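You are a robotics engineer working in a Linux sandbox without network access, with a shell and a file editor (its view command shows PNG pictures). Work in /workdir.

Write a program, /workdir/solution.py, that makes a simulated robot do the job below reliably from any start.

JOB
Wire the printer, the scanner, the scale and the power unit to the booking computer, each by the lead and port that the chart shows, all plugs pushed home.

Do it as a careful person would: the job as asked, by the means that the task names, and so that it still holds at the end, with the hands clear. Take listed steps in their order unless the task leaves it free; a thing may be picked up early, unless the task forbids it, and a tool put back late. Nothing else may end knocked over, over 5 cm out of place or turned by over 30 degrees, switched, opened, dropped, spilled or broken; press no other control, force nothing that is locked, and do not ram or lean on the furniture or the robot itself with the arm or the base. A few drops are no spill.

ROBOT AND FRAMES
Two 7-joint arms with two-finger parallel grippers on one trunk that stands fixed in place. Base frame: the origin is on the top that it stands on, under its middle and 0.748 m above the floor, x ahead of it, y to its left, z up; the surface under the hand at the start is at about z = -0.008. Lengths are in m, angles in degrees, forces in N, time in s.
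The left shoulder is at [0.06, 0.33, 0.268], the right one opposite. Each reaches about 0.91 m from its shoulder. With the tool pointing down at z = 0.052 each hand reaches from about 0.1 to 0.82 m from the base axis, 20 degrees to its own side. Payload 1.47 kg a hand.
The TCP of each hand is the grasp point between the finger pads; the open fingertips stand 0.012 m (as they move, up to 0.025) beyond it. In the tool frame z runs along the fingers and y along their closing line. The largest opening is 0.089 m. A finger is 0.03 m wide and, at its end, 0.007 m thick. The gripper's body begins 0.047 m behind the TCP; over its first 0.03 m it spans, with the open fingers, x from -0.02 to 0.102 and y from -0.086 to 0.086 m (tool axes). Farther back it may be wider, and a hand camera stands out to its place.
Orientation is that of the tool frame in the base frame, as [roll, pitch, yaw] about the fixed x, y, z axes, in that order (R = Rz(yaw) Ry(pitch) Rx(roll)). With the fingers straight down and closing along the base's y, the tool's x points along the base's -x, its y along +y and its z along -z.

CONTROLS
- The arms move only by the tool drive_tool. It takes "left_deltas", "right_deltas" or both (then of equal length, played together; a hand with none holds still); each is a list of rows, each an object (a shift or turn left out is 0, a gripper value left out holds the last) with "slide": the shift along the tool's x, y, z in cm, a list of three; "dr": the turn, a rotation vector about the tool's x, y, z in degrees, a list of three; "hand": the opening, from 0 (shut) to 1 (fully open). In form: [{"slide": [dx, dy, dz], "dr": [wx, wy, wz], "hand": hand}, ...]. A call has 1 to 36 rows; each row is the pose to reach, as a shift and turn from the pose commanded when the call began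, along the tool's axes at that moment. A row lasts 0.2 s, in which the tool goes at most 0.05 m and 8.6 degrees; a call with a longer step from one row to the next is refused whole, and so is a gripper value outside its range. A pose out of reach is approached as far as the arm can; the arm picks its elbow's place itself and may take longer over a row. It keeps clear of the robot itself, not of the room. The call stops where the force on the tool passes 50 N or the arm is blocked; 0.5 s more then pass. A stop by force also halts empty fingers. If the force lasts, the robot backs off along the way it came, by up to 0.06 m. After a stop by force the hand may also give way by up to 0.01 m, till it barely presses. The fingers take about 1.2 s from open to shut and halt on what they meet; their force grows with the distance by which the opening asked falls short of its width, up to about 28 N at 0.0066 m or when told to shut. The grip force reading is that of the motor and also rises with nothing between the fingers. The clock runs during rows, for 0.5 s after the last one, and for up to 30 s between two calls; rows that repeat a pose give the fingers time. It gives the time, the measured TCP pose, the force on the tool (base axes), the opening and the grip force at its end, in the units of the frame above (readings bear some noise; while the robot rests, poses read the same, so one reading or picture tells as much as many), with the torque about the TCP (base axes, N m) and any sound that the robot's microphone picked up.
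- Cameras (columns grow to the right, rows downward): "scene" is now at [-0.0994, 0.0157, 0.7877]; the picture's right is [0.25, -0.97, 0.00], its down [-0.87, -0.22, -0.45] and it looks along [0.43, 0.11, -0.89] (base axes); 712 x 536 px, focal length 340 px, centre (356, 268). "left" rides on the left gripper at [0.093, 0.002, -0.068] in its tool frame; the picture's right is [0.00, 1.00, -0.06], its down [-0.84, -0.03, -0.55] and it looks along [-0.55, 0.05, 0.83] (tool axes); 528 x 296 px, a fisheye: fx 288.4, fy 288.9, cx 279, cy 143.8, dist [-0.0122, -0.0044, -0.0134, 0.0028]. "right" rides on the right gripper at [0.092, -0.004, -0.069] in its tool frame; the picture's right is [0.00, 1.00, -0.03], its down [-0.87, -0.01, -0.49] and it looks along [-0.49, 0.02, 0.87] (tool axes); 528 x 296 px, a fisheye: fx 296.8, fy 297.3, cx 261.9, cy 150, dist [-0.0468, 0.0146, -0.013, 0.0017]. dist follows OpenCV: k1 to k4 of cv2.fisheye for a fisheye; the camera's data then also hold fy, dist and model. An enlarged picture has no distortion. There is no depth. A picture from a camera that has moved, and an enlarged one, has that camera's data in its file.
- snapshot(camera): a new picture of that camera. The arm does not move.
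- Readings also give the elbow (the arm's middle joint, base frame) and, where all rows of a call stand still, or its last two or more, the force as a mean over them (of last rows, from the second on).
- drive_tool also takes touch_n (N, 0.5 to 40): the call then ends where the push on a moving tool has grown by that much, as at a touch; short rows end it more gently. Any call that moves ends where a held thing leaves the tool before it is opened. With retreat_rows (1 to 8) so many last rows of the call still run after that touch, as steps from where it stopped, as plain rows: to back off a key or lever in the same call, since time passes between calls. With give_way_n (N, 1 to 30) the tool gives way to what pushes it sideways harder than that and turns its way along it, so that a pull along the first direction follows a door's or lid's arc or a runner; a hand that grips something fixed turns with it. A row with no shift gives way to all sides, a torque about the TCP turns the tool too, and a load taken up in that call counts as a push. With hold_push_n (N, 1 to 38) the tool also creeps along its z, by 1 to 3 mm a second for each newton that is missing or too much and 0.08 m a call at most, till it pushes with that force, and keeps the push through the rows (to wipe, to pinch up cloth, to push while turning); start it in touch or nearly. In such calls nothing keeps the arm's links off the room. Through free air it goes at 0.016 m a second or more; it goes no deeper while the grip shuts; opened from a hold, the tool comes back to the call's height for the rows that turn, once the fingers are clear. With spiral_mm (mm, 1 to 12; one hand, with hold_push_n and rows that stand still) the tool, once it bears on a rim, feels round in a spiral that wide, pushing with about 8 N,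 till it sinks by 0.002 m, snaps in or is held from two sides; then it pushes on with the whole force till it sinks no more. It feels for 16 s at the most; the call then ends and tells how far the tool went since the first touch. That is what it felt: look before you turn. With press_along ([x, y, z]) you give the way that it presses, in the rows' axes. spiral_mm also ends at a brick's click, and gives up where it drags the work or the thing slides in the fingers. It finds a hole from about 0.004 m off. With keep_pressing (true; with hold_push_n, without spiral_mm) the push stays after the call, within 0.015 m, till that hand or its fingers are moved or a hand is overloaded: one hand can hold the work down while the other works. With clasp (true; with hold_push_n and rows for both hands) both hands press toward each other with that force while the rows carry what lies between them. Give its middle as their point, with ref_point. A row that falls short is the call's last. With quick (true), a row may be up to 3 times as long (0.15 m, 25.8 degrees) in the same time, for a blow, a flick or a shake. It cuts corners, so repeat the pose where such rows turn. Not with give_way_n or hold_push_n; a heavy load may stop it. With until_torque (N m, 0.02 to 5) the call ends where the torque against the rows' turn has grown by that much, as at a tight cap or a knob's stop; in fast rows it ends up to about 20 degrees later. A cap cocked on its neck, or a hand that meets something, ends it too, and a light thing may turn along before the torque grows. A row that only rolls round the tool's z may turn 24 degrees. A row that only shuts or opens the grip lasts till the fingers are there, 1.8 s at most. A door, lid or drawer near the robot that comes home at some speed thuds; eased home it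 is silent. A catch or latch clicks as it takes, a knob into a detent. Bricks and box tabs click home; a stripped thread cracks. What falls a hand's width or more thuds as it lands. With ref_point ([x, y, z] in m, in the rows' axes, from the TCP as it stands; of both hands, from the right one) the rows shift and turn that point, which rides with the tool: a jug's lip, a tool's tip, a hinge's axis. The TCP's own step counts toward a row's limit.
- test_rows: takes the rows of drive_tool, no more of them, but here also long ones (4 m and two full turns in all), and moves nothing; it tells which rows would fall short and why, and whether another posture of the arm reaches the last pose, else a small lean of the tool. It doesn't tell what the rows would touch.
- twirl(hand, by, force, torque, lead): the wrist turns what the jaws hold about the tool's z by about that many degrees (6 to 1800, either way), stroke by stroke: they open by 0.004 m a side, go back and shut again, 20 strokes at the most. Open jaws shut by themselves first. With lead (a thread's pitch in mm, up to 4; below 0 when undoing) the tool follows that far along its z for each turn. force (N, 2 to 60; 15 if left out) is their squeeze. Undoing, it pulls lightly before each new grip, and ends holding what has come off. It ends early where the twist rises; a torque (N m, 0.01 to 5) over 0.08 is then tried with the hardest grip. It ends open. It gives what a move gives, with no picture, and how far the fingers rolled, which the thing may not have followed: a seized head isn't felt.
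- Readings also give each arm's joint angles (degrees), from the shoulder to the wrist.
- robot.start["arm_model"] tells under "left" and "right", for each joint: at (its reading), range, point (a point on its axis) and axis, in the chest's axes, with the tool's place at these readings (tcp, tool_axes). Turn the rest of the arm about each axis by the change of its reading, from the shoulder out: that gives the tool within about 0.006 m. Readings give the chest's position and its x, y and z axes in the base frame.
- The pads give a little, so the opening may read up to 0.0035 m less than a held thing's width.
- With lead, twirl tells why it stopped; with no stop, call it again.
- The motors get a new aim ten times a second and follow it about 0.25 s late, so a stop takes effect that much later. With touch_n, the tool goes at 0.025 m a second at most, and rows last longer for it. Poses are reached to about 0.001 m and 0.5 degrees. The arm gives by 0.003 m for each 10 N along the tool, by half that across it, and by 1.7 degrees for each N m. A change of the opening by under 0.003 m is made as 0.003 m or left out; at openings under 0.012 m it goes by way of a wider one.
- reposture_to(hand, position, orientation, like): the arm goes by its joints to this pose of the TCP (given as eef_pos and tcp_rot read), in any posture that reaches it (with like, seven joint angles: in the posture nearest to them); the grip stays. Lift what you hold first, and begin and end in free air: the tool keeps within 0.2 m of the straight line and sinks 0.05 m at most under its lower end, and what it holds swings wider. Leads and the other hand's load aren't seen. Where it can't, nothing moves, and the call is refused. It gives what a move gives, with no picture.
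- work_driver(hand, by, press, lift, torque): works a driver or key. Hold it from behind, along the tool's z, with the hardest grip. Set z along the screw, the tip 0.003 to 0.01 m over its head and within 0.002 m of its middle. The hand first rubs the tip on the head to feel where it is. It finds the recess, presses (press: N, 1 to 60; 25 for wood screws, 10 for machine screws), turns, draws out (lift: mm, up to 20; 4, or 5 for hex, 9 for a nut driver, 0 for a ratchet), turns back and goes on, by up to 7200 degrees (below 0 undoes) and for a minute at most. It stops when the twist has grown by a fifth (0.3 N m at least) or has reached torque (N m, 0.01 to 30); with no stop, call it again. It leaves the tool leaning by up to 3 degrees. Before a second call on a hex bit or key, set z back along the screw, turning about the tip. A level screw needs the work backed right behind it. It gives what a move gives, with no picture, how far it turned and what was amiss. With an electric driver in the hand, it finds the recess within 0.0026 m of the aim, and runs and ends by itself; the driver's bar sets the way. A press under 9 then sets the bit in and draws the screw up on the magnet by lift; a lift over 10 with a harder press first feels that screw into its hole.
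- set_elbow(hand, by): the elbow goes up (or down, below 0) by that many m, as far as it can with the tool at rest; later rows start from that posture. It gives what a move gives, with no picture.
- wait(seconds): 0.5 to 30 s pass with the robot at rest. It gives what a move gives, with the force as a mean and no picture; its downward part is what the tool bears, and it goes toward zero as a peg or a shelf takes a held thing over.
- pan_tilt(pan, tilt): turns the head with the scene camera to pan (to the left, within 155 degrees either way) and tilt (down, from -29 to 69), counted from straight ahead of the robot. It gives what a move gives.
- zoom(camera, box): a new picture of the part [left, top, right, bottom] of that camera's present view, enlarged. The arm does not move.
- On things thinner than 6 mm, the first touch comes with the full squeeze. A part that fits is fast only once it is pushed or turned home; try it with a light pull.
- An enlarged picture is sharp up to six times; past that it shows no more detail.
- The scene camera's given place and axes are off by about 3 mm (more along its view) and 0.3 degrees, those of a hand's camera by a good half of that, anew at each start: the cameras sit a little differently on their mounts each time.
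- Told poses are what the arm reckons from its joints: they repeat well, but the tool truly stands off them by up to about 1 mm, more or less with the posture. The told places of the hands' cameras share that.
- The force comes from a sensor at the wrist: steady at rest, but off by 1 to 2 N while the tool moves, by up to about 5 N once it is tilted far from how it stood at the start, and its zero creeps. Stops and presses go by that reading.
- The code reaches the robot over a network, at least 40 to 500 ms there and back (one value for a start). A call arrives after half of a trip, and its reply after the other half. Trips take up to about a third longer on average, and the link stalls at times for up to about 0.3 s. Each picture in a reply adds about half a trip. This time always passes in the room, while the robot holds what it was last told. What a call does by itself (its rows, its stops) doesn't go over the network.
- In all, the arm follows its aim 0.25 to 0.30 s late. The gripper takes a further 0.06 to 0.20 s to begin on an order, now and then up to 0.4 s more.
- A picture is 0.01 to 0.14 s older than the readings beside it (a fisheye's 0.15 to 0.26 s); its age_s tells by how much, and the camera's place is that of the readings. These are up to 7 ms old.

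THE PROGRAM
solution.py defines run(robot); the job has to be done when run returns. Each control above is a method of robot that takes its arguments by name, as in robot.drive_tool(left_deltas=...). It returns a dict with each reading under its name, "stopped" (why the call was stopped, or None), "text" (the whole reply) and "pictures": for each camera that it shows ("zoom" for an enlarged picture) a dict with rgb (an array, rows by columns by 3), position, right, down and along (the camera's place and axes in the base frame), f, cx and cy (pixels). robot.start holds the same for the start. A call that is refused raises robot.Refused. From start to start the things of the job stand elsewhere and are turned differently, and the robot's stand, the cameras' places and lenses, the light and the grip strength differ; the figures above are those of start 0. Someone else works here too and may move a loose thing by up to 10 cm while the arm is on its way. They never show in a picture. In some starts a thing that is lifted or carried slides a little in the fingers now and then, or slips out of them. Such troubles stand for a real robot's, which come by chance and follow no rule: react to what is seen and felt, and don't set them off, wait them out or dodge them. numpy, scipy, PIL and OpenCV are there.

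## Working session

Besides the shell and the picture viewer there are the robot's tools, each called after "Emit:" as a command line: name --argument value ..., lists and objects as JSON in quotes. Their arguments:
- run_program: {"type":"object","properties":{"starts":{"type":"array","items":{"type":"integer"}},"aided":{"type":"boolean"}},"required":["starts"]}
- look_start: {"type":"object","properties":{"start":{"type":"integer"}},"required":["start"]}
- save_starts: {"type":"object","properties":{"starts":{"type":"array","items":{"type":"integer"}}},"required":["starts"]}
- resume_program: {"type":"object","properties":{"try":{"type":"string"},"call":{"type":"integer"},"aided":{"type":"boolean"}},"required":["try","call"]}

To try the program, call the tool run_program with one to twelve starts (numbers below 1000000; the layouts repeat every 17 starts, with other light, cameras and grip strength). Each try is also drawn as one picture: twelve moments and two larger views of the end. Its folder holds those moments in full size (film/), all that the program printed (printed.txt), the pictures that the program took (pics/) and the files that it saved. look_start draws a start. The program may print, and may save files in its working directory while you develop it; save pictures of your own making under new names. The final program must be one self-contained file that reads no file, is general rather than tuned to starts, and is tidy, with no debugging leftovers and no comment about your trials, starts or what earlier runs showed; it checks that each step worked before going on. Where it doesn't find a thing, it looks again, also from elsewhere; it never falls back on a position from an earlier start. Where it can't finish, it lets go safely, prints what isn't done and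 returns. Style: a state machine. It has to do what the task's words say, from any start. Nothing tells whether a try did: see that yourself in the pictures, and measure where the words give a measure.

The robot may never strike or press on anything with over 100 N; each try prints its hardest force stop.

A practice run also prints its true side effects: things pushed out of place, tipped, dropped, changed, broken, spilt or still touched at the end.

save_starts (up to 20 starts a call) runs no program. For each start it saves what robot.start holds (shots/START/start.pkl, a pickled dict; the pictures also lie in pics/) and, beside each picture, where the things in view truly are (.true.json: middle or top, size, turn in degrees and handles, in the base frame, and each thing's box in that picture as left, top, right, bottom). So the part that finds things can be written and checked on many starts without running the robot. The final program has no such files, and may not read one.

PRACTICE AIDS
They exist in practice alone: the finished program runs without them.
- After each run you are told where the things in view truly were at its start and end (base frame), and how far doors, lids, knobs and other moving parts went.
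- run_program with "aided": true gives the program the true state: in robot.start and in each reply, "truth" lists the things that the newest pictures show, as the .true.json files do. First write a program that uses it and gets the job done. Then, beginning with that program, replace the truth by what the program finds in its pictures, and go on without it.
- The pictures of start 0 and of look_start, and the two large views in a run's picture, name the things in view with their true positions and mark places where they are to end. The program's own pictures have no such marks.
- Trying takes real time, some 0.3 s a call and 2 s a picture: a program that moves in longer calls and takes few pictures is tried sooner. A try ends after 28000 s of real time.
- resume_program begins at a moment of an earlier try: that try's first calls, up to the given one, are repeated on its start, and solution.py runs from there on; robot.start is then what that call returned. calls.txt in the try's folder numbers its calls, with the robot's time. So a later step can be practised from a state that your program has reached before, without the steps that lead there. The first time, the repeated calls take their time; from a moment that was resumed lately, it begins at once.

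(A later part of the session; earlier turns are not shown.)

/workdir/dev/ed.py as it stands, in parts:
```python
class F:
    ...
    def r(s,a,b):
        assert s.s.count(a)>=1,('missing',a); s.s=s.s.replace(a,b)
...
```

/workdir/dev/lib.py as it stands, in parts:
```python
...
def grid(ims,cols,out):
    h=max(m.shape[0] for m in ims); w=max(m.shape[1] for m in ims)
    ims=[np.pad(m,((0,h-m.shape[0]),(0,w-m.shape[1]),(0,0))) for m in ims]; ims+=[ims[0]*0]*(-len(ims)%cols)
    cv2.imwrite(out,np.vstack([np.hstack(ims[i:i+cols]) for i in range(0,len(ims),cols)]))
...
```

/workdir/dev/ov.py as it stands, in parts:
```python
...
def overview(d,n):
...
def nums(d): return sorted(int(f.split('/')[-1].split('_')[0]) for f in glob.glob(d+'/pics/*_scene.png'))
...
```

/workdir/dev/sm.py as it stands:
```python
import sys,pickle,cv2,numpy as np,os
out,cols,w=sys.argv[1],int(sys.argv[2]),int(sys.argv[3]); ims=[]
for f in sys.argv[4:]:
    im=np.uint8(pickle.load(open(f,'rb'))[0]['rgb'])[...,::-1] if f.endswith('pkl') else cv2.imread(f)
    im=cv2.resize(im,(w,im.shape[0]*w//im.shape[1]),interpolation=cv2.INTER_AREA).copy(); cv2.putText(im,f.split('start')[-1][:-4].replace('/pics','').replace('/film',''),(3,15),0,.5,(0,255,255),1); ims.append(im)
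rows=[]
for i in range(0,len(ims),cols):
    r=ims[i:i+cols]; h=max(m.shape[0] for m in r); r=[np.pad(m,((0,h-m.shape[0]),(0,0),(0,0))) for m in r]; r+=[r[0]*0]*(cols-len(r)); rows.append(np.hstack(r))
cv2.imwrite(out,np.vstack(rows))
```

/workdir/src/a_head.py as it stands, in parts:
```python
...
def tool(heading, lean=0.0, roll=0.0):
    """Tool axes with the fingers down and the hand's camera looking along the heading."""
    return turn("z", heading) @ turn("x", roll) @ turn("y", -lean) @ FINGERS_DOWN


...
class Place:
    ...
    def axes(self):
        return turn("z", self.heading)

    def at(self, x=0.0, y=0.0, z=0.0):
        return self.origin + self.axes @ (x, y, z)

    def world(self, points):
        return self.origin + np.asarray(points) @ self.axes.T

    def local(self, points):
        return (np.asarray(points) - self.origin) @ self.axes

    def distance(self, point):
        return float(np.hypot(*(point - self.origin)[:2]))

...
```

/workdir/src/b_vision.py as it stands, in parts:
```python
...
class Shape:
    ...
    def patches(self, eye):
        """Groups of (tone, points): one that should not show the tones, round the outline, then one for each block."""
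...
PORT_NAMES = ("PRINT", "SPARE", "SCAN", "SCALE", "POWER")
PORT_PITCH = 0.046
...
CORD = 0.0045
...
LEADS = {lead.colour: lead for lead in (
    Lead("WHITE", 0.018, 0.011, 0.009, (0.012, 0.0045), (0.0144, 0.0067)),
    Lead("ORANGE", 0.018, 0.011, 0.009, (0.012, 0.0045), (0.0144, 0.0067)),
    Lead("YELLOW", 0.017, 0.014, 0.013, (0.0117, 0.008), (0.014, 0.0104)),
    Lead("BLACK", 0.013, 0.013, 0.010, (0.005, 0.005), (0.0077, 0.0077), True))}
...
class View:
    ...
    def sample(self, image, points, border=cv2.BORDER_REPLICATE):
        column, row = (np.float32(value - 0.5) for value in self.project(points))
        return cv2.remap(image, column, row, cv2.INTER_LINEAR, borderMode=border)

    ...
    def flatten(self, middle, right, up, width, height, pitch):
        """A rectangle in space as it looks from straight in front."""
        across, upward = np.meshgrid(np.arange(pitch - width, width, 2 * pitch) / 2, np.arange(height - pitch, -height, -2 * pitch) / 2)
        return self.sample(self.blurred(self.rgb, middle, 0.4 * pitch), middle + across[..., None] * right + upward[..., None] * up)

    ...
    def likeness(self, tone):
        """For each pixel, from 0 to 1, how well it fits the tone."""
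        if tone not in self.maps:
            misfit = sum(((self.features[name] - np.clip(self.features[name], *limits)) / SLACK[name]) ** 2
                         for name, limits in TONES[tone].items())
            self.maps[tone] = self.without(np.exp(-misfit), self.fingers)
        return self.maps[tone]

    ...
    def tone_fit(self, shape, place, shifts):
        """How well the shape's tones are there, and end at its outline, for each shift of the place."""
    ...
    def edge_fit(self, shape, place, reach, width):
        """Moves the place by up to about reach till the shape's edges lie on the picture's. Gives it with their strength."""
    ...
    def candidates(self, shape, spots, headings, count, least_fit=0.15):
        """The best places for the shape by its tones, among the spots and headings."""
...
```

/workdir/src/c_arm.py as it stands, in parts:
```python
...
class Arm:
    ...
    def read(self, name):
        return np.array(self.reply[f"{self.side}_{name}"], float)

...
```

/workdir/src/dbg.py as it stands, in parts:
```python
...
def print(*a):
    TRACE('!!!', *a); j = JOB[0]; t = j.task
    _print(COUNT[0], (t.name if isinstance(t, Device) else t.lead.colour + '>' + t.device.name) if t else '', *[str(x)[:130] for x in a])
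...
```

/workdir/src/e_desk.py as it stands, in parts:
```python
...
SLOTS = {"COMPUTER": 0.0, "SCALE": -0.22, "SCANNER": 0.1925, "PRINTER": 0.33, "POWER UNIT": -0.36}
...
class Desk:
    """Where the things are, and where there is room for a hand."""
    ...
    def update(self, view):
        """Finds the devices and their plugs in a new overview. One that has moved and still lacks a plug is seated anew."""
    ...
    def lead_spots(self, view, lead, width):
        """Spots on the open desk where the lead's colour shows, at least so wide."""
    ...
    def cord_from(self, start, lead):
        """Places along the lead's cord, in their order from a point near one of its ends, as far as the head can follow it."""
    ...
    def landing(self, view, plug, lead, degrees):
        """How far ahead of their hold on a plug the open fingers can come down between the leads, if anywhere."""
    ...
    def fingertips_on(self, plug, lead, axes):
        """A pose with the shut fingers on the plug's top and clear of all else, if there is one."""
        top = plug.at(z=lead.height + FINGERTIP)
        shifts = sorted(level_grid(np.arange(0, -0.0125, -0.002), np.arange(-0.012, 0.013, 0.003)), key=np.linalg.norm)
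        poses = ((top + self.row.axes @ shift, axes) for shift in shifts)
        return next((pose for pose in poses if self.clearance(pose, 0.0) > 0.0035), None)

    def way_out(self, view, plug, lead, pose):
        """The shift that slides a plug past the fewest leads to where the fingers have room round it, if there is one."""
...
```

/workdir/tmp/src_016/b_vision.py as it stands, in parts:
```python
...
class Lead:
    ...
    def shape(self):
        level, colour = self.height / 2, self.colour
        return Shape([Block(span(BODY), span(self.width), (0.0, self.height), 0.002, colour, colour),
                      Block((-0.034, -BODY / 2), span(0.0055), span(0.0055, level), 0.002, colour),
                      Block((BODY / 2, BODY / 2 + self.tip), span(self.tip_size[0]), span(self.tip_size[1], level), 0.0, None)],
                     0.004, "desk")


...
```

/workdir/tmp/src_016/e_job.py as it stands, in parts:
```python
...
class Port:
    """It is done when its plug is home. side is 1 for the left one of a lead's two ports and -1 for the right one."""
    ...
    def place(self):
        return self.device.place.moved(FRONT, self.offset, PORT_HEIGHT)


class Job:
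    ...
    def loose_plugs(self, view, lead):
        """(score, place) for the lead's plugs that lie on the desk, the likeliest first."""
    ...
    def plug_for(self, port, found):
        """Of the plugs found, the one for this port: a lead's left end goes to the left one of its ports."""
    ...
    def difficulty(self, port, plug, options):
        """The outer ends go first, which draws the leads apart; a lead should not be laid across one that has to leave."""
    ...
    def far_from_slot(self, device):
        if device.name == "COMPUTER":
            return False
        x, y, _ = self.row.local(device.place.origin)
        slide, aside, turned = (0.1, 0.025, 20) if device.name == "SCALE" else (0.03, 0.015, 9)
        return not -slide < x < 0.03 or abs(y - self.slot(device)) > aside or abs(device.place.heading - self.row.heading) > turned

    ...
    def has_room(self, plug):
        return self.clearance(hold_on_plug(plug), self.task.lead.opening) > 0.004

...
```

```bash
cd /workdir && sed -n 260,520p src/f_job.py; cat dev/build.py dev/lg.py dev/ov.py dev/lib.py dev/ed.py
```

```text
        self.come_down(*poses[0], CORD + 0.009)
        arm.grip(0.0)
        if not 0.001 < arm.gap < 1.5 * CORD:
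            raise StepFailed("the cord is not in the fingers")
        self.carry(poses, step=0.008)
        self.way_back = [end]
        self.put_down(CORD + 0.012)
        return self.choose

    def fetch_plug(self):
        """Brings the plug in front of its port, a little lower."""
        end, port = self.pick_and_carry(), self.task
        self.way_back = [hold_at(port.place.moved(-0.095, 0, -z), 0, self.grip_height) for z in (PORT_HEIGHT, port.lead.height / 2)]
        self.arm.move(*end, touch_n=6)
        self.arm.settle(*end)
        return self.aim_plug

    # ------------------------------------------------------------ states: plugging in

    def aim_plug(self):
        """Touches the front with the plug's tip, which tells how far it stands out, and finds the port above it."""
        place, lead, arm = self.task.place, self.task.lead, self.arm
        touching = arm.touch(0.026 * place.axes[:, 0])
        stands_out = -place.local(touching)[0] - lead.tip - FINGER_HALF_WIDTH
        arm.settle(touching - 0.0015 * place.axes[:, 0], tool(place.heading))
        view = self.cameras.close_up(arm, place.at(-0.01, 0, -0.012), 130)
        SAVE("aim", view, arm.pose, place.origin, place.heading, lead.colour, touching, self.grip_height, arm.reply.get("truth"))
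        TRACE("out", round(stands_out * 1000, 1))
        if not 0.0005 < stands_out < 0.013:
            raise StepFailed("the plug's tip does not meet the front where it should")
        shift = find_port(view, place, lead, (0.007, 0.005)) if view.shows(place.at(z=0.002)) else np.zeros(3)
        self.mouth = place.moved(place.local(touching)[0], shift[1], self.grip_height - lead.height / 2)
        return self.push_plug

    def push_plug(self):
        """Pushes the plug in. Where its tip meets the rim, it tries again a little to one side."""
        for y, z in PROBES:
            if self.press_in(self.mouth.moved(0, y, z)):
                TRACE("in at", y, z)
                return self.release_plug
        raise StepFailed("the plug does not go into its port")

    def release_plug(self):
        """Eases the push and lets go. The next overview shows whether the plug has stayed in."""
        arm, forward = self.arm, self.mouth.axes[:, 0]
        self.task.pushed, self.task.awkward, self.way_back = True, False, []
        arm.move(*arm.pose, rest=2)
        arm.grip(self.task.lead.opening)
        arm.move(arm.aim[0] + 0.03 * UP - 0.004 * forward, step=0.01)
        return self.choose

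    # ------------------------------------------------------------ states: setbacks and the end

    def recover(self):
        """Puts down what is held, and goes on with a new look at the desk."""
        if self.task:
            self.task.failures += 1
        else:
            self.viewpoint += 1
        if self.way_back:
            self.put_down(self.arm.gap + 0.012)
        elif self.arm.gap > 0.001:
            self.arm.grip(self.arm.gap + 0.012)
        if self.setbacks > 6 * TRIES:
            return self.finish
        return self.choose if self.desk.row else self.feel_desk if self.desk.ports else self.survey

    def finish(self):
        """Takes the hands away and tells what is not done."""
        for arm in self.arms:
            try:
                arm.park()
            except (StepFailed, self.robot.Refused) as failure:
                print(f"The {arm.side} arm is not parked: {failure}")
        ports = self.desk.ports
        undone = [f"the {port.lead.colour} lead at the {port.device.name}" for port in ports if not port.done]
        print("All plugs are home." if ports and not undone else f"Not done: {', '.join(undone) or 'all the wiring'}.")

    # ------------------------------------------------------------ looking

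    def look_from_above(self, with_chart=False):
        """Parks the arms and takes a picture of the whole desk."""
        self.task = None
        for arm in sorted(self.arms, key=lambda arm: arm is not self.arm):
            self.park(arm)
        if self.viewpoint:
            pan, tilt = self.robot.start["head pan, tilt"]
            self.robot.pan_tilt(pan=pan + VIEWPOINTS[self.viewpoint % len(VIEWPOINTS)][1], tilt=tilt)
        self.desk.update(self.cameras.overview(with_chart))

    def look_at_device(self):
        device, guess, steps = self.task, self.task.place, np.arange(-0.1, 0.101, 0.01)
        view = self.cameras.close_up(self.arm)
        place = view.best(device.shape, guess.world(level_grid(steps, steps)), guess.heading + np.arange(-24, 25, 12), 0.08, guess)
        SAVE("device", view, device.name, device.place.origin, device.place.heading)
        if not place:
            raise StepFailed(f"the {device.name} is no longer there")
        device.place, _ = view.edge_fit(device.shape, place, 0.001, 0.001)
        TRACE("look", (guess.local(device.place.origin)[:2] * 1000).round(1), round(device.place.heading - guess.heading, 1))

    def look_at_plug(self):
        """Finds the plug anew from just above. Gives the state to go on with if it does not lie as expected."""
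        port, expected = self.task, self.plug
        view = self.close_view = self.cameras.close_up(self.arm, expected.origin)
        found = [(score, place) for score, place in self.desk.loose_plugs(view, port.lead)
                 if score > SURE or expected.distance(place.origin) < 0.02]
        SAVE("plug", view, port.lead.colour, self.plug.origin, self.plug.heading)
        self.plug = min((place for _, place in found), key=lambda place: expected.distance(place.origin), default=None)
        if self.plug:
            self.plug, _ = view.edge_fit(port.lead.plug, self.plug, 0.0021, 0.0007)
            TRACE("plug", round(found[0][0], 2), (expected.local(self.plug.origin)[:2] * 1000).round(), round(wrap(self.plug.heading - expected.heading)), TRUTH(self))
            if expected.distance(self.plug.origin) < 0.03 and abs(wrap(self.plug.heading - expected.heading)) < 20:
                return None
        self.misses += 1
        return self.reel_in if self.misses > 2 else self.approach_plug if self.plug else self.search_plug

    # ------------------------------------------------------------ handling

    def next_device(self):
        """Takes up a device that does not stand against the rail yet, if there is one, and gives the state for it."""
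        for device in self.desk.devices.values():
            if not device.done and device.failures < TRIES:
                self.task = device
                return self.lift_device if self.desk.far_from_slot(device) else self.seat_device
        return None

    def park(self, arm):
        """Where the work lies far to an arm's own side, that arm swings out to keep the chart in sight."""
        aside = np.clip(100 * self.cameras.middle * np.sign(arm.linkage.shoulder[1]) - 10, 0, 30)
        arm.park(VIEWPOINTS[self.viewpoint % len(VIEWPOINTS)][0] - aside)

    def begin(self, routes, height=LOOKING_HEIGHT, arms=None):
        """Brings the arm that follows one of the routes most easily over its start. Tells which route it is."""
        routes = [[(np.array([*route[0][0][:2], height]), route[0][1])] + route for route in routes]
        options = [(strain, index, arm, angles) for index, route in enumerate(routes) for arm in arms or self.arms
                   for strain, angles in arm.linkage.starts([arm.over(*route[0])] + route)]
        for strain, index, arm, angles in sorted(options, key=lambda option: option[0])[:6]:
            idle = next(other for other in self.arms if other is not arm)
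            if min(np.hypot(*(position - idle.linkage.shoulder)[:2]) for position, _ in routes[index]) < 0.28:
                idle.park(-60)
            else:
                self.park(idle)
            self.arm = arm
            TRACE("begin", arm.side, index, round(strain, 2), angles.round())
            if arm.take_posture(angles) and arm.can_follow(routes[index]):
                arm.move(*routes[index][0], gap=FULL_OPENING * (1 if height > LOOKING_HEIGHT else 0.5), rest=3)
                return index
        raise StepFailed("neither arm gets there")

    def press_front(self, front):
        """Pushes on a device's front with the fingertips till it gives no more. Gives the point where they are then."""
        arm, forward = self.arm, front.axes[:, 0]
        axes, corner = tool(front.heading, 10), np.array([-FINGER_HALF_WIDTH, 0.0, FINGERTIP])
        start = front.at(-0.018) - axes @ corner
        arm.move((*start[:2], min(arm.aim[0][2], 0.2)), axes, gap=0.0)
        arm.move(start + 0.03 * UP)
        arm.move(start, touch_n=8, rest=2)
        free = arm.force
        if arm.drive(start + 0.06 * forward, touch_n=5):
            raise StepFailed("the device's front is not there")
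        log = []
        for _ in range(60):
            point, force = arm.position + arm.pose[1] @ corner, (arm.force - free) @ front.axes
            in_line = self.desk.computer.done and self.desk.row.local(point)[0] > FRONT - 0.001
            log.append(f"{front.local(point)[0] * 1000:.1f}:{-force[0]:.0f}/{force[1]:.0f}")
            if -force[0] > (23 if in_line else 32) and (in_line or abs(force[1]) < 4):
                TRACE("press", " ".join(log))
                arm.move(arm.position - 0.018 * forward, axes)
                arm.move(arm.aim[0] + 0.06 * UP)
                return point
            arm.drive(arm.aim[0] + front.axes @ (0.003 * (-force[0] < 32), 0.0003 * force[1], 0.0), step=0.0015)
        raise StepFailed("the device does not come to bear on the rail")

    def come_down(self, position, axes, gap):
        """Lowers the open fingers to a pose on the desk, or till they meet something."""
        arm = self.arm
        arm.move((*position[:2], arm.aim[0][2]), axes, gap=gap)
        arm.move(position + 0.06 * UP)
        arm.move(position + 0.02 * UP, touch_n=8)
        arm.settle(position + 0.02 * UP, axes)
        arm.drive(arm.aim[0] - 0.02 * UP, step=0.003, touch_n=4)

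    def pick_and_carry(self, goal=None, degrees=0.0):
        """Takes the plug along its way, but for the last pose, which it gives.

        The fingers come down where no lead is and sweep along to the plug. Failing that, they stay above the leads.
        """
        arm, port, lead, forward = self.arm, self.task, self.task.lead, self.plug.axes[:, 0]
        port.awkward = True
        ahead = self.desk.landing(self.close_view, self.plug, lead, degrees)
        self.come_down(*hold_at(self.plug.moved(ahead or 0.0), degrees, LOW_HOLD + 0.0037 * (ahead is None)), lead.opening)
        if ahead:
            hold = arm.aim[0] - ahead * forward
            arm.move(hold - 0.006 * np.sign(ahead) * forward, touch_n=10)
            arm.move(hold, rest=2)
        self.grip_height = arm.position[2] - self.desk.height
        TRACE("ahead", ahead and round(ahead * 1000), "tips", round((self.grip_height - FINGERTIP) * 1000, 1))
        if self.grip_height - FINGERTIP > lead.height - 0.0045:
            raise StepFailed("the fingers do not get down beside the plug")
        arm.grip(0.0)
        SAVE("held", self.cameras.close_up(arm, self.plug.at(0.0, 0, 0.006), 200), arm.pose, lead.colour, self.grip_height)
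        self.check_grip()
        from_under = self.plug.moved(ahead - 0.012) if ahead and ahead < 0 else self.plug
        *poses, end = [hold_at(place, degrees, self.grip_height) for place in port.way(from_under, goal)]
        self.carry(poses, step=0.012, turn_step=6.0)
        self.check_grip()
        return end

    def check_grip(self):
        TRACE("gap", self.arm.gap) if abs(self.arm.gap - self.task.lead.width) > 0.0005 else None
        if not -0.002 < self.arm.gap - self.task.lead.width < 0.001:
            raise StepFailed("the plug is not squarely in the fingers")

    def carry(self, poses, **pace):
        self.way_back = poses[:1]
        for pose in poses:
            self.arm.move(*pose, **pace)
            self.way_back.append(pose)

    def press_in(self, mouth):
        """Pushes the plug from where its tip is at the front, giving way to the sides. Tells whether it went home."""
        arm, axes = self.arm, tool(mouth.heading)
        arm.settle(mouth.at(-0.002), axes, step=0.005)
        free, before, snapped = arm.force, -1.0, False
        log = []
        for _ in range(45):
            force, advance = (arm.force - free) @ mouth.axes, mouth.local(arm.position)[0]
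            snapped = snapped or "snap" in arm.reply["text"] or "click" in arm.reply["text"]
            log.append(f"{advance * 1000:.1f}:{-force[0]:.0f}{'*' * snapped}"); PUSHLOG(self, mouth, force)
            on_rim = -force[0] > 9 and advance < min(0.0035, before + 0.0003)
            if on_rim or -force[0] > (18 if snapped else 40):
                TRACE("blocked" if on_rim else "push", " ".join(log), (mouth.local(arm.position)[1:] * 1000).round(1))
                if snapped or advance > self.task.lead.tip - 0.0015:
                    return True
                break
            straighten, before = rotation_matrix(0.7 * rotation_vector(axes @ arm.pose[1].T)), advance
            arm.move(arm.aim[0] + mouth.axes @ (0.0015, 0.0003 * force[1], 0.0002 * force[2]), straighten @ arm.aim[1], rest=2)
        arm.move(mouth.at(-0.002, *mouth.local(arm.position)[1:]), axes, step=0.003)
        return False

    def put_down(self, opening):
        """Takes what is held along the way back, lets go of it on the desk and lifts the hand off."""
        arm, ((position, axes), *between), self.way_back = self.arm, self.way_back, []
        for pose in reversed(between):
            if arm.gap < 0.001:
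                return
            arm.drive(*pose, step=0.01, turn_step=5.0)
        arm.drive(position - 0.001 * UP, axes, step=0.003, touch_n=10)
        arm.grip(opening)
        arm.move(arm.aim[0] + 0.04 * UP, step=0.01)


def run(robot):
    Job(robot).run()
import sys,re
parts=[open(f'/workdir/src/{n}.py').read() for n in('a_head','b_vision','c_arm','d_cameras','e_desk','f_job')]
parts=[p.strip('\n')+'\n\n\n' for p in parts]
if 'final' in sys.argv:
    s=''.join(parts).rstrip('\n')+'\n'
    s='\n'.join(l for l in s.split('\n') if not re.search(r'\b(TRACE|DEBUG|SAVE|STATE|ABORT)\(|^\s+log( = |\.append)',l))
else:
    s=''.join(parts[:1]+[open('/workdir/src/dbg.py').read()]+parts[1:]).replace('Job(robot).run()','Job(Spy(robot)).run()')
compile(s,'s','exec'); open('/workdir/solution.py','w').write(s); print(len(s.split('\n')),'lines')
# lg.py run start [from to] : compact log ; env V=1 verbose
import sys,re,glob,os
V=os.environ.get('V')
for st in sys.argv[2].split(','):
  d=glob.glob(f'/workdir/runs/{sys.argv[1]}_start{st}')[0]; a,b=(int(sys.argv[3]),int(sys.argv[4])) if len(sys.argv)>3 else (0,1e9)
  out=f'== {st} (layout {int(st)%17}) '; on=False; last=''; opt=''
  for l in open(d+'/log.txt'):
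    l=l.rstrip()
    if l[0].isdigit():
        w=l.split(); on=a<=int(w[0])<=b; t=' '.join(w[3:]); end=w[0]+' '+w[1]
        if '>' in t: t=t[0]+'>'+t.split('>')[1][:5]
        if on:
            if w[2]=='choose': last=''
            elif w[2]!='recover' and t!=last: out+=('\n' if '>' in t or V else ' ')+f'{w[0]} {t[:7]}: '+(opt if V else ''); last=t; opt=''
            if w[2] in('draw_plug_out','shift_plug','search_plug','lift_device','reel_in','push_home'): out+=w[2].split('_')[0].upper()+' '
    elif on:
        l=re.sub(r'\s+',' ',l).replace('[ ','[').replace(' ]',']').replace('. ',' ').replace('.]',']').strip(); w=l.split()
        if w[0]=='options': opt='('+l[8:]+') '; continue
        if w[0]=='words' and not V: continue
        if l.startswith('in at 0.0 0.0') or (w[0]=='landing' and not V): continue
        if w[0]=='push':
            s=[x for x in w if ':' in x]; i=[k for k,x in enumerate(s) if '*' in x]
            l=f"push {s[i[0]-1] if i else 'NOSNAP'} {s[-1]} {w[-2]} {w[-1]}"
        if w[0]=='blocked': l='blk '+w[-3]
        if w[0]=='press':
            if not V: continue
            l=' '.join(w[:2]+w[-2:])
        if w[0]=='seated':
            if not V and abs(float(w[-4][1:]))<1.5: continue
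        if not V:
            if w[0]=='look' and max(abs(float(x.strip('[]'))) for x in w[1:])<9: continue
            if w[0]=='port' and float(w[1])>0.6 and abs(float(w[3]))<2: continue
            if w[0]=='out' and 2.5<float(w[1])<8: continue
            if w[0]=='plug' and len(w)==5 and float(w[1])>.3 and max(abs(float(x.strip('[]'))) for x in w[2:])<12: continue
            if w[0]=='ahead' and w[1] in('0.0','0') and float(w[3])<2.5: continue
            if w[0] in('calibrate','desk'): continue
        if w[0]=='begin': l=f"{w[1][0].upper()}{float(w[3]):.0f}{'f' if float(w[-2])<0 else ''}"; out+=l+' '; continue
        if 'fall short' in l: l='short:'+l.split('(')[1][:45]
        out+=l[:120]+' | '
  print(out,end)
# ov.py run start out cols width nums... : overview mosaics (cropped to desk)
import sys,glob
sys.path.insert(0,'/workdir/dev')
from lib import *
def overview(d,n):
    fs=sorted(glob.glob(d+'/pics/*.png'),key=lambda f:int(f.split('/')[-1].split('_')[0]))
    i=[k for k,f in enumerate(fs) if f.endswith('_scene.png') and int(f.split('/')[-1].split('_')[0])==n][0]
    parts=[]
    for f in fs[i+1:i+5]:
        v=lv(f)
        if 'zoom' in f and v.eye[2]>0.7: parts.append(v.picture)
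    v=View(mosaic(lv(fs[i]).picture,parts,3))
    a=v.eye-v.axes[:,2]*v.eye[2]/v.axes[2,2]
    v.desk_colour=usual_colour(v.flatten(np.array([.32,a[1],0]),np.array([0,-1,0]),np.array([1,0,0]),.8,.14,.005))
    px=v.rgb[::4,::4].reshape(-1,3); px=px[(px.mean(1)>1.15*v.desk_colour.mean())&(px.max(1)<250)&(px.min(1)>.7*px.max(1))]
    w=np.median(px/px[:,1:2],axis=0); v.balance=np.array([.985,1,.965])/w
    return v,a[1]
def nums(d): return sorted(int(f.split('/')[-1].split('_')[0]) for f in glob.glob(d+'/pics/*_scene.png'))
if __name__=='__main__':
    d=glob.glob(f'/workdir/runs/{sys.argv[1]}_start{sys.argv[2]}')[0]
    if len(sys.argv)<4: print(nums(d)); sys.exit()
    cols,w=int(sys.argv[3]),int(sys.argv[4]); ims=[]
    for n in sys.argv[5:]:
        n=nums(d)[int(n[1:])] if n[0]=='i' else int(n)
        v,m=overview(d,n)
        im=v.flatten(np.array([.33,m-0.05,0.005]),np.array([0,-1,0]),np.array([1,0,0]),1.2,.52,1.2/w).astype(np.uint8)[...,::-1].copy()
        cv2.putText(im,str(n),(3,15),0,.5,(0,255,255),1); ims.append(im)
    grid(ims,cols,'/workdir/tmp/a.png')
import glob,pickle,time,sys,json
exec(open('/workdir/src/a_head.py').read()+open('/workdir/src/b_vision.py').read())
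L=pickle.load(open('/workdir/dev/layouts.pkl','rb'))
NAMES={'COMPUTER':'booking computer','PRINTER':'waybill printer','SCANNER':'desk scanner','SCALE':'desk scale','POWER UNIT':'power unit'}
def pv(f):
    r=pickle.load(open(f,'rb')); return View(list(r['pictures'].values())[0]),r
def lv(f):
    p=json.load(open(f[:-4]+'.json')); p['rgb']=cv2.imread(f)[...,::-1].copy(); return View(p)
def draw(im,v,shape,place,k=1,col=(0,255,255)):
    for pts,_,_ in shape.edges(place.local(v.eye)):
        if len(pts):
            for u,w in zip(*v.project(place.world(pts))): cv2.circle(im,(int(u*k),int(w*k)),1,col,-1)
def bgr(v,k=1): return cv2.resize(v.rgb.astype(np.uint8)[...,::-1],None,fx=k,fy=k,interpolation=cv2.INTER_CUBIC)
def grid(ims,cols,out):
    h=max(m.shape[0] for m in ims); w=max(m.shape[1] for m in ims)
    ims=[np.pad(m,((0,h-m.shape[0]),(0,w-m.shape[1]),(0,0))) for m in ims]; ims+=[ims[0]*0]*(-len(ims)%cols)
    cv2.imwrite(out,np.vstack([np.hstack(ims[i:i+cols]) for i in range(0,len(ims),cols)]))
def scene(i):
    d=glob.glob(f'/workdir/runs/01[23]_start{i}')[0]; rs=[pickle.load(open(f'{d}/{n}.pkl','rb')) for n in('view','chart','z0','z2','z1')]
    v=View(mosaic(rs[0]['pictures']['scene'],[r['pictures']['zoom'] for r in rs[1:]],3)); r=rs[0]
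    z0=[t for t in r['truth'] if 'plug' in t['name']][0]['foot_top_z'][0]
    a=v.eye-v.axes[:,2]*v.eye[2]/v.axes[2,2]
    v.desk_colour=usual_colour(v.flatten(np.array([.32,a[1],z0]),np.array([0,-1,0]),np.array([1,0,0]),.8,.14,.005))
    px=v.rgb[::4,::4].reshape(-1,3); px=px[(px.mean(1)>1.15*v.desk_colour.mean())&(px.max(1)<250)&(px.min(1)>.7*px.max(1))]
    w=np.median(px/px[:,1:2],axis=0); v.balance=np.array([.985,1,.965])/w
    return v,a,z0,r['truth']
def TRACE(*a): print(*a,end=' ')
def sv(f):
    p,d,b,e,t=pickle.load(open(f,'rb')); v=View(p); v.desk_colour,v.balance=d,b; return v,e,t
class F:
    def __init__(s,n): s.p=f'/workdir/src/{n}.py'; s.s=open(s.p).read()
    def __enter__(s): return s
    def __exit__(s,*a):
        if a[0] is None: open(s.p,'w').write(s.s)
    def r(s,a,b):
        assert s.s.count(a)>=1,('missing',a); s.s=s.s.replace(a,b)
    def between(s,a,b,new):
        i=s.s.index(a); j=s.s.index(b,i+len(a)) if b else len(s.s); s.s=s.s[:i]+new+s.s[j:]
```

```bash
cd /workdir && ls runs | tail -8 && cat > dev/lib2.py <<'E'
import sys; sys.path.insert(0,'/workdir/dev')
import lib
from lib import *
for n in ('c_arm','d_cameras','e_desk'):
    exec(open(f'/workdir/src/{n}.py').read(), lib.__dict__)
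from lib import *
from ov import overview, nums
CH=[("PRINTER","WHITE","PRINT"),("SCANNER","ORANGE","SCAN"),("SCALE","YELLOW","SCALE"),("POWER UNIT","BLACK","POWER")]
def mkdesk(m,h=-0.008):
    desk=Desk(m,[(0.06,0.33,0.268),(0.06,-0.33,0.268)]); desk.height=h
    for name,colour,label in CH:
        side=int(np.sign(SLOTS[name])); o=Port(desk.devices[name],LEADS[colour],side)
        o.partner=Port(desk.computer,LEADS[colour],-side,label,partner=o,offset=PORT_PITCH*(2-PORT_NAMES.index(label))); desk.ports+=[o,o.partner]
    return desk
def height(d):
    import re
    for l in open(d+'/log.txt'):
        if l.strip().startswith('desk'): return np.mean([float(x) for x in re.findall(r'-?\d+\.\d*',l)])
E
cat > tmp/t1.py <<'E'
import sys; sys.path.insert(0,'/workdir/dev')
from lib2 import *
d=glob.glob(f'/workdir/runs/016_start{sys.argv[1]}')[0]
desk=None
for n in nums(d):
    try: v,m=overview(d,n)
    except Exception as e: continue
    t=time.process_time()
    desk=desk or mkdesk(m,height(d))
    desk.update(v); desk.row=desk.computer.place
    t1=time.process_time()
    ports=[p for p in desk.ports if not p.filled]
    for p in desk.ports: p.pushed=p.filled
    loose={c:desk.loose_plugs(v,LEADS[c]) for c in {p.lead.colour for p in ports}}
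    found={p:desk.plug_for(p,loose[p.lead.colour]) for p in ports}; plugs={p:pl for p,(s,pl) in found.items()}
    print('\n',n,f'{t1-t:.1f} {time.process_time()-t1:.1f}'," ".join(f"{p.lead.colour[0]}{p.device.name[0]}{desk.difficulty(p, plugs):.1f}/{found[p][0]:.2f}" for p in ports),end=' ')
    for dv in desk.devices.values(): dv.done=not desk.far_from_slot(dv) and n>150
E
python tmp/t1.py 24 2>&1 | tail -30
```

```text
013_start32
013_start33
014_start22
015_start22
016_start17
016_start23
016_start24
016_start31
Traceback (most recent call last):
  File "/workdir/tmp/t1.py", line 10, in <module>
    desk.update(v); desk.row=desk.computer.place
    ~~~~~~~~~~~^^^
  File "<string>", line 106, in update
lib.StepFailed: the POWER UNIT is not in sight
```

```bash
cd /workdir && python dev/ov.py 016 24 && head -12 runs/016_start24/log.txt && ls runs/016_start24/pics | head -20
```

```text
[0, 4, 33, 211, 286, 352, 365, 423, 436, 454, 520, 585, 640, 657, 678, 691, 718, 731, 752, 765, 794, 868]
0 t0 survey 
   words [0.84 0.86 0.77 0.71]
   words [0.93 0.82 0.82 0.84]
   words [0.81 0.92 0.91 0.82]
7 t6 feel_desk 
   begin left 0 0.0 [  68.  -29.   -2.  137.   -1.   72. -114.]
   calibrate left 0.81 [-0.  -0.9 -0.1]
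   begin right 0 0.02 [  58.  -18.   10.  128.    3.   70. -114.]
   calibrate right 0.8 [-0.   3.   2.5]
   desk [-0.0013 -0.0016]
22 t43 choose 
29 t49 seat_device COMPUTER
000_left.json
000_left.png
000_right.json
000_right.png
000_scene.json
000_scene.png
004_scene.json
004_scene.png
005_zoom.json
005_zoom.png
006_zoom.json
006_zoom.png
007_zoom.json
007_zoom.png
008_zoom.json
008_zoom.png
014_zoom.json
014_zoom.png
026_zoom.json
026_zoom.png
```

```bash
cd /workdir && sed -i 's/for n in nums(d):/for n in nums(d)[1:]:/' tmp/t1.py && (python tmp/t1.py 24 2>&1 | cut -c1-260 | tail -30 & python tmp/t1.py 17 > tmp/o17.txt 2>&1; wait; cut -c1-260 tmp/o17.txt)
```

```text
 4 6.9 5.6 WP6.3/0.37 WC20.5/0.41 OS12.8/0.47 OC11.8/0.53 YS2.0/0.59 YC8.4/0.37 BP-1.0/0.55 BC-1.0/0.54 
 33 7.6 5.7 WP6.3/0.37 WC20.5/0.41 OS12.8/0.47 OC11.8/0.52 YS2.0/0.60 YC8.4/0.37 BP-1.0/0.56 BC-1.0/0.54 
 211 7.2 5.8 WP6.6/0.37 WC20.5/0.41 OS12.6/0.47 OC11.9/0.52 YS2.1/0.60 YC8.5/0.37 BP-1.0/0.57 BC-1.0/0.53 PORT YELLOW SCALE False True 
 286 0.8 5.4 WP6.6/0.36 WC21.5/0.41 OS12.6/0.47 OC11.9/0.46 YC8.5/0.38 BP-1.0/0.28 BC-1.0/0.64 PORT WHITE PRINTER False True moved PRINTER [2.9 0.2 0. ] -2.3 
 352 0.8 5.5 WC21.4/0.00 OS11.6/0.47 OC11.9/0.47 YC8.5/0.40 BP-1.0/0.26 BC-1.0/0.55 
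 365 0.8 5.3 WC21.4/0.00 OS11.6/0.47 OC11.9/0.47 YC8.5/0.40 BP-1.0/0.28 BC-1.0/0.54 PORT ORANGE SCANNER False True 
 423 0.8 5.4 WC20.7/0.14 OC-1.0/0.36 YC8.5/0.37 BP-1.0/0.28 BC-1.0/0.55 
 436 0.8 5.5 WC20.7/0.14 OC-1.0/0.37 YC8.5/0.37 BP-1.0/0.27 BC-1.0/0.62 
 454 0.8 5.6 WC20.7/0.14 OC-1.0/0.52 YC8.5/0.38 BP-1.0/0.27 BC6.5/0.62 PORT YELLOW COMPUTER False True 
 520 0.9 5.1 WC14.9/0.00 OC-1.0/0.49 BP-1.0/0.27 BC6.5/0.62 PORT BLACK COMPUTER False True 
 585 0.9 5.0 WC8.5/0.00 OC-0.9/0.38 BP-1.0/0.19 PORT ORANGE COMPUTER False True 
 640 0.8 2.8 WC7.5/0.00 BP-1.0/0.25 
 657 0.8 2.5 WC7.5/0.00 BP-1.0/0.24 
 678 1.1 2.6 WC7.5/0.00 BP-1.0/0.26 
 691 0.8 2.8 WC8.5/0.00 BP-1.0/0.26 
 718 0.8 2.7 WC7.5/0.00 BP-1.0/0.26 
 731 0.9 2.8 WC7.5/0.00 BP-1.0/0.25 
 752 0.9 2.9 WC8.5/0.00 BP-1.0/0.25 
 765 1.0 2.5 WC7.5/0.00 BP-1.0/0.26 
 794 0.9 2.6 WC7.5/0.00 BP-1.0/0.26 PORT WHITE COMPUTER False True 
 868 0.8 1.5 BP0.6/0.26 

 4 7.0 4.8 WP1.5/0.00 WC7.9/0.41 OS0.6/0.59 OC13.2/0.48 YS0.6/0.59 YC-1.0/0.55 BP0.9/0.57 BC12.3/0.59 
 33 7.3 4.9 WP1.5/0.00 WC7.9/0.42 OS0.6/0.59 OC13.2/0.48 YS0.6/0.59 YC-1.0/0.55 BP0.9/0.58 BC12.3/0.59 
 261 7.5 5.1 WP1.5/0.00 WC7.0/0.41 OS0.7/0.58 OC13.2/0.48 YS0.5/0.58 YC-1.0/0.55 BP7.3/0.57 BC12.3/0.59 PORT BLACK POWER UNIT False True 
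 323 1.0 5.1 WP1.5/0.00 WC7.0/0.41 OS0.7/0.59 OC13.2/0.48 YS0.5/0.44 YC-1.0/0.55 BC12.3/0.49 PORT ORANGE SCANNER False True 
 390 1.0 5.3 WP1.5/0.00 WC7.0/0.37 OC13.2/0.48 YS0.5/0.45 YC-1.0/0.55 BC12.3/0.50 
 411 1.0 5.4 WP1.5/0.00 WC7.0/0.37 OC13.2/0.48 YS0.5/0.45 YC-1.0/0.55 BC12.3/0.49 
 432 1.0 5.1 WP1.5/0.00 WC7.0/0.37 OC13.2/0.48 YS0.5/0.48 YC-1.0/0.55 BC12.3/0.49 PORT WHITE PRINTER False True 
 506 0.9 5.1 WC7.0/0.32 OC13.2/0.52 YS0.5/0.48 YC-1.0/0.55 BC12.3/0.49 moved COMPUTER [-3.7  0.2  0. ] -1.8 
 577 0.9 5.2 WC7.0/0.32 OC13.2/0.52 YS0.4/0.50 YC-1.0/0.55 BC12.2/0.49 
 597 1.0 5.5 WC7.0/0.34 OC13.2/0.52 YS-0.9/0.47 YC-1.0/0.55 BC12.2/0.50 PORT WHITE COMPUTER False True 
 658 1.0 3.9 OC8.5/0.53 YS-0.9/0.47 YC-1.0/0.55 BC12.2/0.50 PORT ORANGE COMPUTER False True moved COMPUTER [ 3.7 -0.8  0. ] 1.7 
 721 0.8 2.4 YS-0.9/0.47 YC-1.0/0.54 BC7.6/0.49 
 776 0.9 2.4 YS-0.9/0.46 YC-1.0/0.54 BC7.6/0.50 
 826 0.9 2.6 YS-0.9/0.47 YC-1.0/0.54 BC7.6/0.50 
 874 0.9 2.3 YS-0.9/0.47 YC-1.0/0.55 BC7.6/0.50 
 891 0.8 2.3 YS-0.9/0.47 YC6.5/0.49 BC7.6/0.50 
 946 0.8 2.4 YS-0.9/0.48 YC6.5/0.48 BC7.6/0.50 
 994 0.8 2.3 YS-0.9/0.47 YC6.5/0.49 BC7.6/0.51 PORT YELLOW COMPUTER False True 
 1054 0.9 2.3 YS0.5/0.40 BC7.6/0.50 PORT BLACK COMPUTER False True 
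 1116 0.8 0.7 YS-0.9/0.47 
 1136 0.9 0.8 YS-0.9/0.53 PORT YELLOW SCALE False True moved SCALE [ 2.3 -0.4  0. ] -1.7 
 1196 0.8 0.0  
```

```bash
cd /workdir && cat > tmp/t2.py <<'E'
import sys; sys.path.insert(0,'/workdir/dev')
from lib2 import *
d=glob.glob(f'/workdir/runs/016_start{sys.argv[1]}')[0]
n=[k for k in nums(d) if k>150][0]
v,m=overview(d,n); desk=mkdesk(m,height(d)); desk.update(v); desk.row=desk.computer.place
ims=[]
for f in sorted(glob.glob(d+'/*_plug.pkl'))[:12]:
    v,(c,o,h),t=sv(f); lead=LEADS[c]
    t0=time.process_time()
    found=desk.loose_plugs(v,lead)
    if not found: print(f[-13:-9],c,'none'); continue
    s,p=min(found,key=lambda it:it[1].distance(o)); p,_=v.edge_fit(lead.plug,p,.0021,.0007)
    print(f[-13:-9],c,round(s,2),round(p.distance(o)*1e3),end=' ')
    a=desk.landing(v,p,lead,0)
    pose=desk.fingertips_on(p,lead,tool(desk.row.heading)); sh=pose and desk.way_out(v,p,lead,pose)
    print(a and round(a*1e3),desk.has_room(p,lead),None if sh is None else (sh[:2]*1e3).round(),f'{time.process_time()-t0:.1f}')
    im=v.flatten(p.at(0.01,0,.005),-p.axes[:,1],p.axes[:,0],.10,.14,.0005).astype(np.uint8)[...,::-1].copy()
    cv2.putText(im,f'{f[-13:-9]} {a and round(a*1e3)}',(3,15),0,.5,(0,0,255),1); ims.append(im)
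grid(ims,6,f'tmp/a{sys.argv[1]}.png')
E
(python tmp/t2.py 23 > tmp/o1.txt 2>&1 & python tmp/t2.py 17 > tmp/o2.txt 2>&1; wait; cat tmp/o1.txt tmp/o2.txt)
```

```text
0231 BLACK 0.55 4 landing 00000000|0000000000000000 0.0 True [  3. -20.] 1.1
0286 ORANGE 0.52 3 landing 00000000|0000000000000000 45 False [-38.  14.] 0.8
0303 YELLOW 0.52 3 landing 56678999|9999999999999999 None True [10. 17.] 0.7
0328 WHITE 0.39 3 landing 57999999|9999999999999999 None True [-28. -10.] 0.5
0385 ORANGE 0.58 3 landing 00000000|0000000000000000 0.0 True [-23. -19.] 0.9
0488 YELLOW 0.54 4 landing 67799999|9999999999999999 None True [10. 17.] 0.8
0513 ORANGE 0.6 2 landing 00000000|0000000000000000 0.0 True [ 10. -17.] 1.1
0566 WHITE 0.51 1 landing 00000000|0000000000000000 0.0 True [19.  7.] 0.5
0623 BLACK 0.53 1 landing 00000000|0000000000000013 0.0 True [ 3. 20.] 1.2
0678 YELLOW 0.61 3 landing 00123457|8999999999999999 -18 True [10. 17.] 1.0
0736 ORANGE 0.57 2 landing 00000000|0000000000000000 0.0 True [15. 13.] 0.5
0793 YELLOW 0.33 12 landing 99999988|7753100000002699 18 True [56. 21.] 0.5
0232 BLACK 0.58 2 landing 00000000|0000124799999999 0.0 True [  3. -20.] 1.0
0290 ORANGE 0.57 6 landing 00000000|0000000000000000 0.0 True [ 15. -26.] 0.5
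0354 YELLOW 0.54 4 landing 01245789|9999999998754310 -21 True [15. 13.] 0.4
0374 YELLOW 0.54 4 landing 00234589|9999999998543200 -18 True [15. 13.] 0.3
0406 WHITE 0.63 2 landing 00000000|0000000000000000 0.0 True [ 15. -13.] 0.5
0469 BLACK 0.58 2 landing 00000000|0000000000000000 0.0 True [15. 13.] 1.3
0534 YELLOW 0.5 4 landing 00002346|9999999999964320 -12 True [10. 17.] 1.1
0554 WHITE 0.47 5 landing 57999999|9999999999999999 None True [-31. -26.] 0.4
0614 ORANGE 0.6 5 landing 00000000|0000000000000112 0.0 True [-20.   0.] 0.5
0826 YELLOW 0.49 8 landing 11000000|0000111111299999 0.0 True [-19.  -7.] 0.4
0945 YELLOW 0.61 4 landing 00000000|0000000000014789 0.0 True [ 15. -13.] 0.6
1008 BLACK 0.57 2 landing 00000000|0000000000000000 0.0 True [15. 13.] 0.9
```

```bash
cd /workdir && python dev/sm.py tmp/a.png 1 1200 tmp/a23.png tmp/a17.png
```

```text
(no output)
```

View /workdir/tmp/a.png

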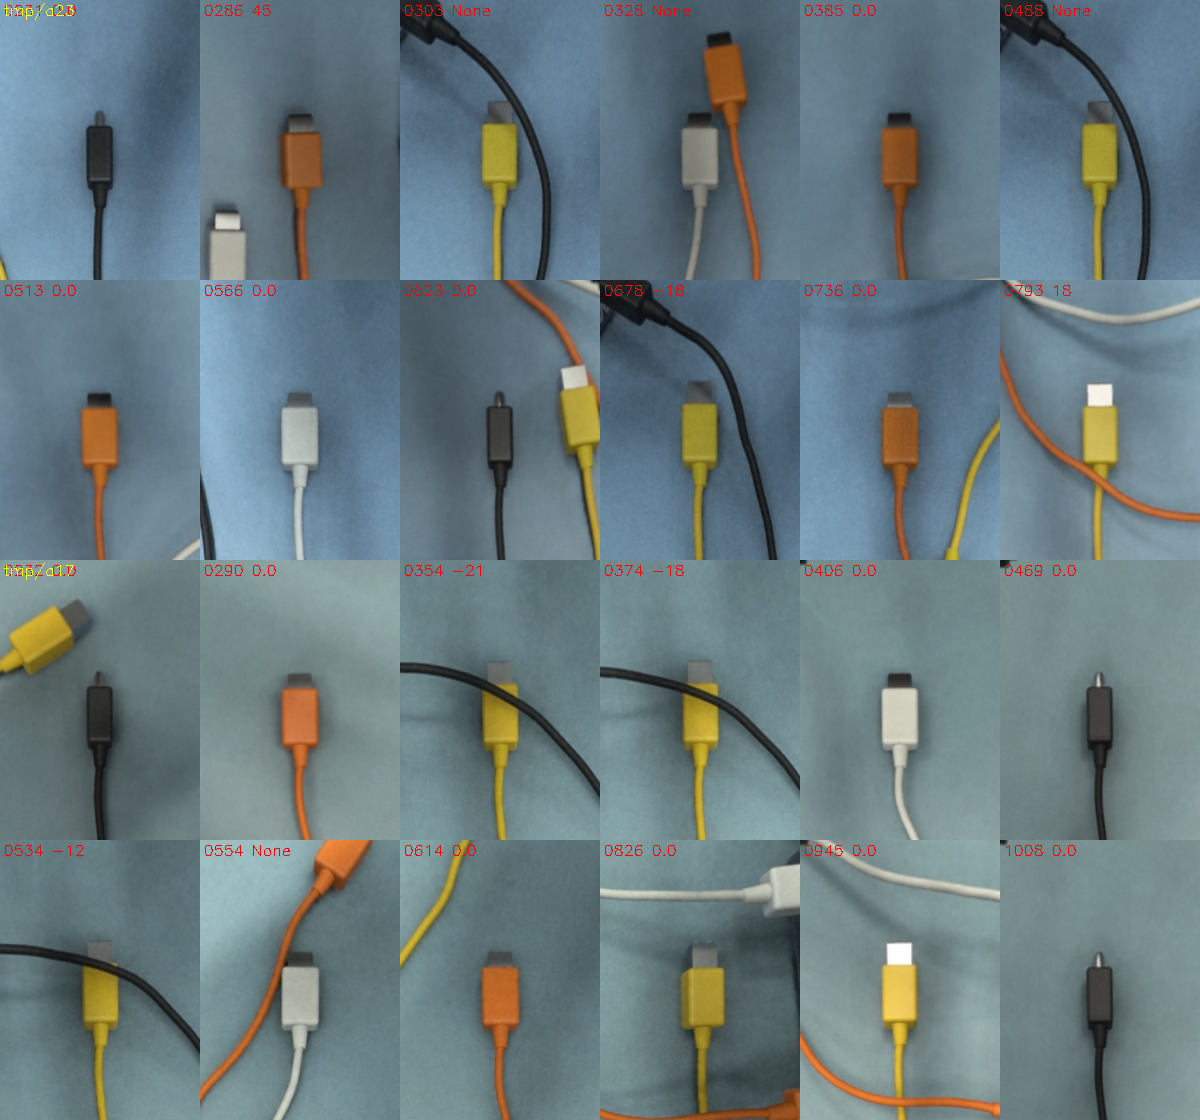

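```bash
cd /workdir && cat > tmp/t3.py <<'E'
import sys; sys.path.insert(0,'/workdir/dev')
from lib2 import *
ims=[]
for st,k in ((31,-2),(24,-3),(17,3),(23,-3)):
    d=glob.glob(f'/workdir/runs/016_start{st}')[0]
    n=nums(d)[k]
    v,m=overview(d,n); desk=mkdesk(m,height(d)); desk.update(v); desk.row=desk.computer.place
    w=900; mid=np.array([.28,m-0.05,desk.height+.002]); pitch=1.2/w
    im=v.flatten(mid,np.array([0,-1,0]),np.array([1,0,0]),1.2,.55,pitch).astype(np.uint8)[...,::-1].copy()
    for p in desk.ports[::2]:
        t0=time.process_time()
        q=p if p.filled else p.partner if p.partner.filled else None
        s=q.place.at(-.08) if q else desk.loose_plugs(v,p.lead)[0][1].at(-.04)
        cord=desk.cord_from(s,p.lead); print(st,p.lead.colour,len(cord),round(time.process_time()-t0,1))
        pts=[(int(w/2-(c.origin[1]-mid[1])/pitch),int(im.shape[0]/2-(c.origin[0]-mid[0])/pitch)) for c in cord]
        for a,b in zip(pts,pts[1:]): cv2.arrowedLine(im,a,b,(255,0,255),1,tipLength=.3)
    ims.append(im)
grid(ims,2,'tmp/a.png')
E
python tmp/t3.py | sed 's/PORT [A-Z ]* False True//g'
```

```text
       31 WHITE 0 0.3
31 ORANGE 2 0.3
31 YELLOW 0 0.1
31 BLACK 0 0.3
   24 WHITE 0 0.3
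24 ORANGE 0 0.4
24 YELLOW 0 0.1
24 BLACK 0 1.8
17 WHITE 0 1.6
17 ORANGE 0 1.8
17 YELLOW 0 0.9
17 BLACK 0 1.8
       23 WHITE 0 0.3
23 ORANGE 0 0.4
23 YELLOW 0 0.2
23 BLACK 0 0.3
```

```bash
cd /workdir && cat > tmp/t4.py <<'E'
import sys; sys.path.insert(0,'/workdir/dev')
from lib2 import *
import lib; lib.TRACE=lambda *a:None
for st,k in ((31,-2),(17,3)):
    d=glob.glob(f'/workdir/runs/016_start{st}')[0]
    n=nums(d)[k]
    v,m=overview(d,n); desk=mkdesk(m,height(d)); desk.update(v); desk.row=desk.computer.place
    for lead in LEADS.values():
        spots=desk.lead_spots(v,lead,0.0)
        ps=list(v.candidates(lead.cord,spots,np.arange(-90,90,10),40,0.05))
        print(st,lead.colour,len(spots),' '.join(f"{v.tone_fit(lead.cord,p,np.zeros((1,3)))[0]:.2f}"[2:] for p in ps))
        p=ps[0]
        print('   ',[round(float(np.hstack([v.sample(v.likeness(t),p.world(x)[None]) for t,x in g]).mean()),2) if g else None for g in lead.cord.patches(p.local(v.eye))])
E
python tmp/t4.py
```

```text
31 WHITE 1355 32 32 14 32 32 32 32 32 31 31 31 31 31 31 31 30 30 29 39 28 28 27 27 26 26 25 24 23 23 23 22 22 21 22 22 20 20 19 19 19
    [0.0, 1.0, 1.0, None]
31 ORANGE 6856 29 22 17 16 15 32 32 32 32 32 31 31 12 31 30 30 30 30 09 29 29 11 27 00 26 23 23 11 21 20 20 20 20 18 19 17 18 16 17 00
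    [0.0, 0.81, 1.0, None]
31 YELLOW 202 32 32 32 32 32 32 31 31 31 31 31 31 30 30 30 29 28 26 25 21 21 17 15
    [0.0, 0.99, None, 1.0]
31 BLACK 1913 15 15 32 32 32 32 32 32 32 31 31 12 31 31 31 31 31 31 31 31 30 95 30 29 29 28 28 15 28 28 27 27 27 19 26 26 26 24 26 13
    [0.31, 0.49, None, 0.76]
17 WHITE 1203 13 35 32 32 11 31 31 31 30 30 29 29 29 29 28 28 28 27 25 25 25 15 24 24 24 24 03 23 23 23 21 21 21 20 20 19 19 19 18 18
    [0.0, 0.18, 0.86, None]
17 ORANGE 6599 32 32 32 32 31 31 31 30 30 30 30 29 29 29 29 29 29 29 29 28 28 28 29 28 27 01 23 23 23 23 21 23 23 10 21 20 20 00 15 14
    [0.0, 1.0, 1.0, None]
17 YELLOW 375 14 14 14 14 14 13 12 32 32 32 32 32 11 32 31 31 31 31 31 30 30 29 25 24 24 23 13 13
    [0.0, 0.25, None, 0.8]
17 BLACK 2094 13 10 32 32 32 32 32 32 32 32 32 32 32 31 31 31 31 31 31 31 31 31 31 30 30 27 12 30 30 30 13 29 29 09 28 28 28 28 28 11
    [0.0, 0.2, None, 0.8]
```

```bash
cd /workdir && python - <<'E'
import sys; sys.path.insert(0,'dev')
from ed import F
with F('b_vision') as f: f.r('(0.0, CORD), 0.002, self.colour)]','(0.0, CORD), 0.002, self.colour, self.colour)]')
E
python tmp/t3.py | sed 's/PORT [A-Z ]* False True//g' | tr '\n' ';'
```

```text
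       31 WHITE 3 0.3;31 ORANGE 3 0.5;31 YELLOW 4 0.1;31 BLACK 9 0.4;   24 WHITE 12 0.3;24 ORANGE 2 0.7;24 YELLOW 3 0.2;24 BLACK 12 1.9;17 WHITE 2 1.6;17 ORANGE 2 1.9;17 YELLOW 20 0.9;17 BLACK 4 1.8;       23 WHITE 14 0.3;23 ORANGE 2 0.6;23 YELLOW 3 0.2;23 BLACK 2 0.4;
```

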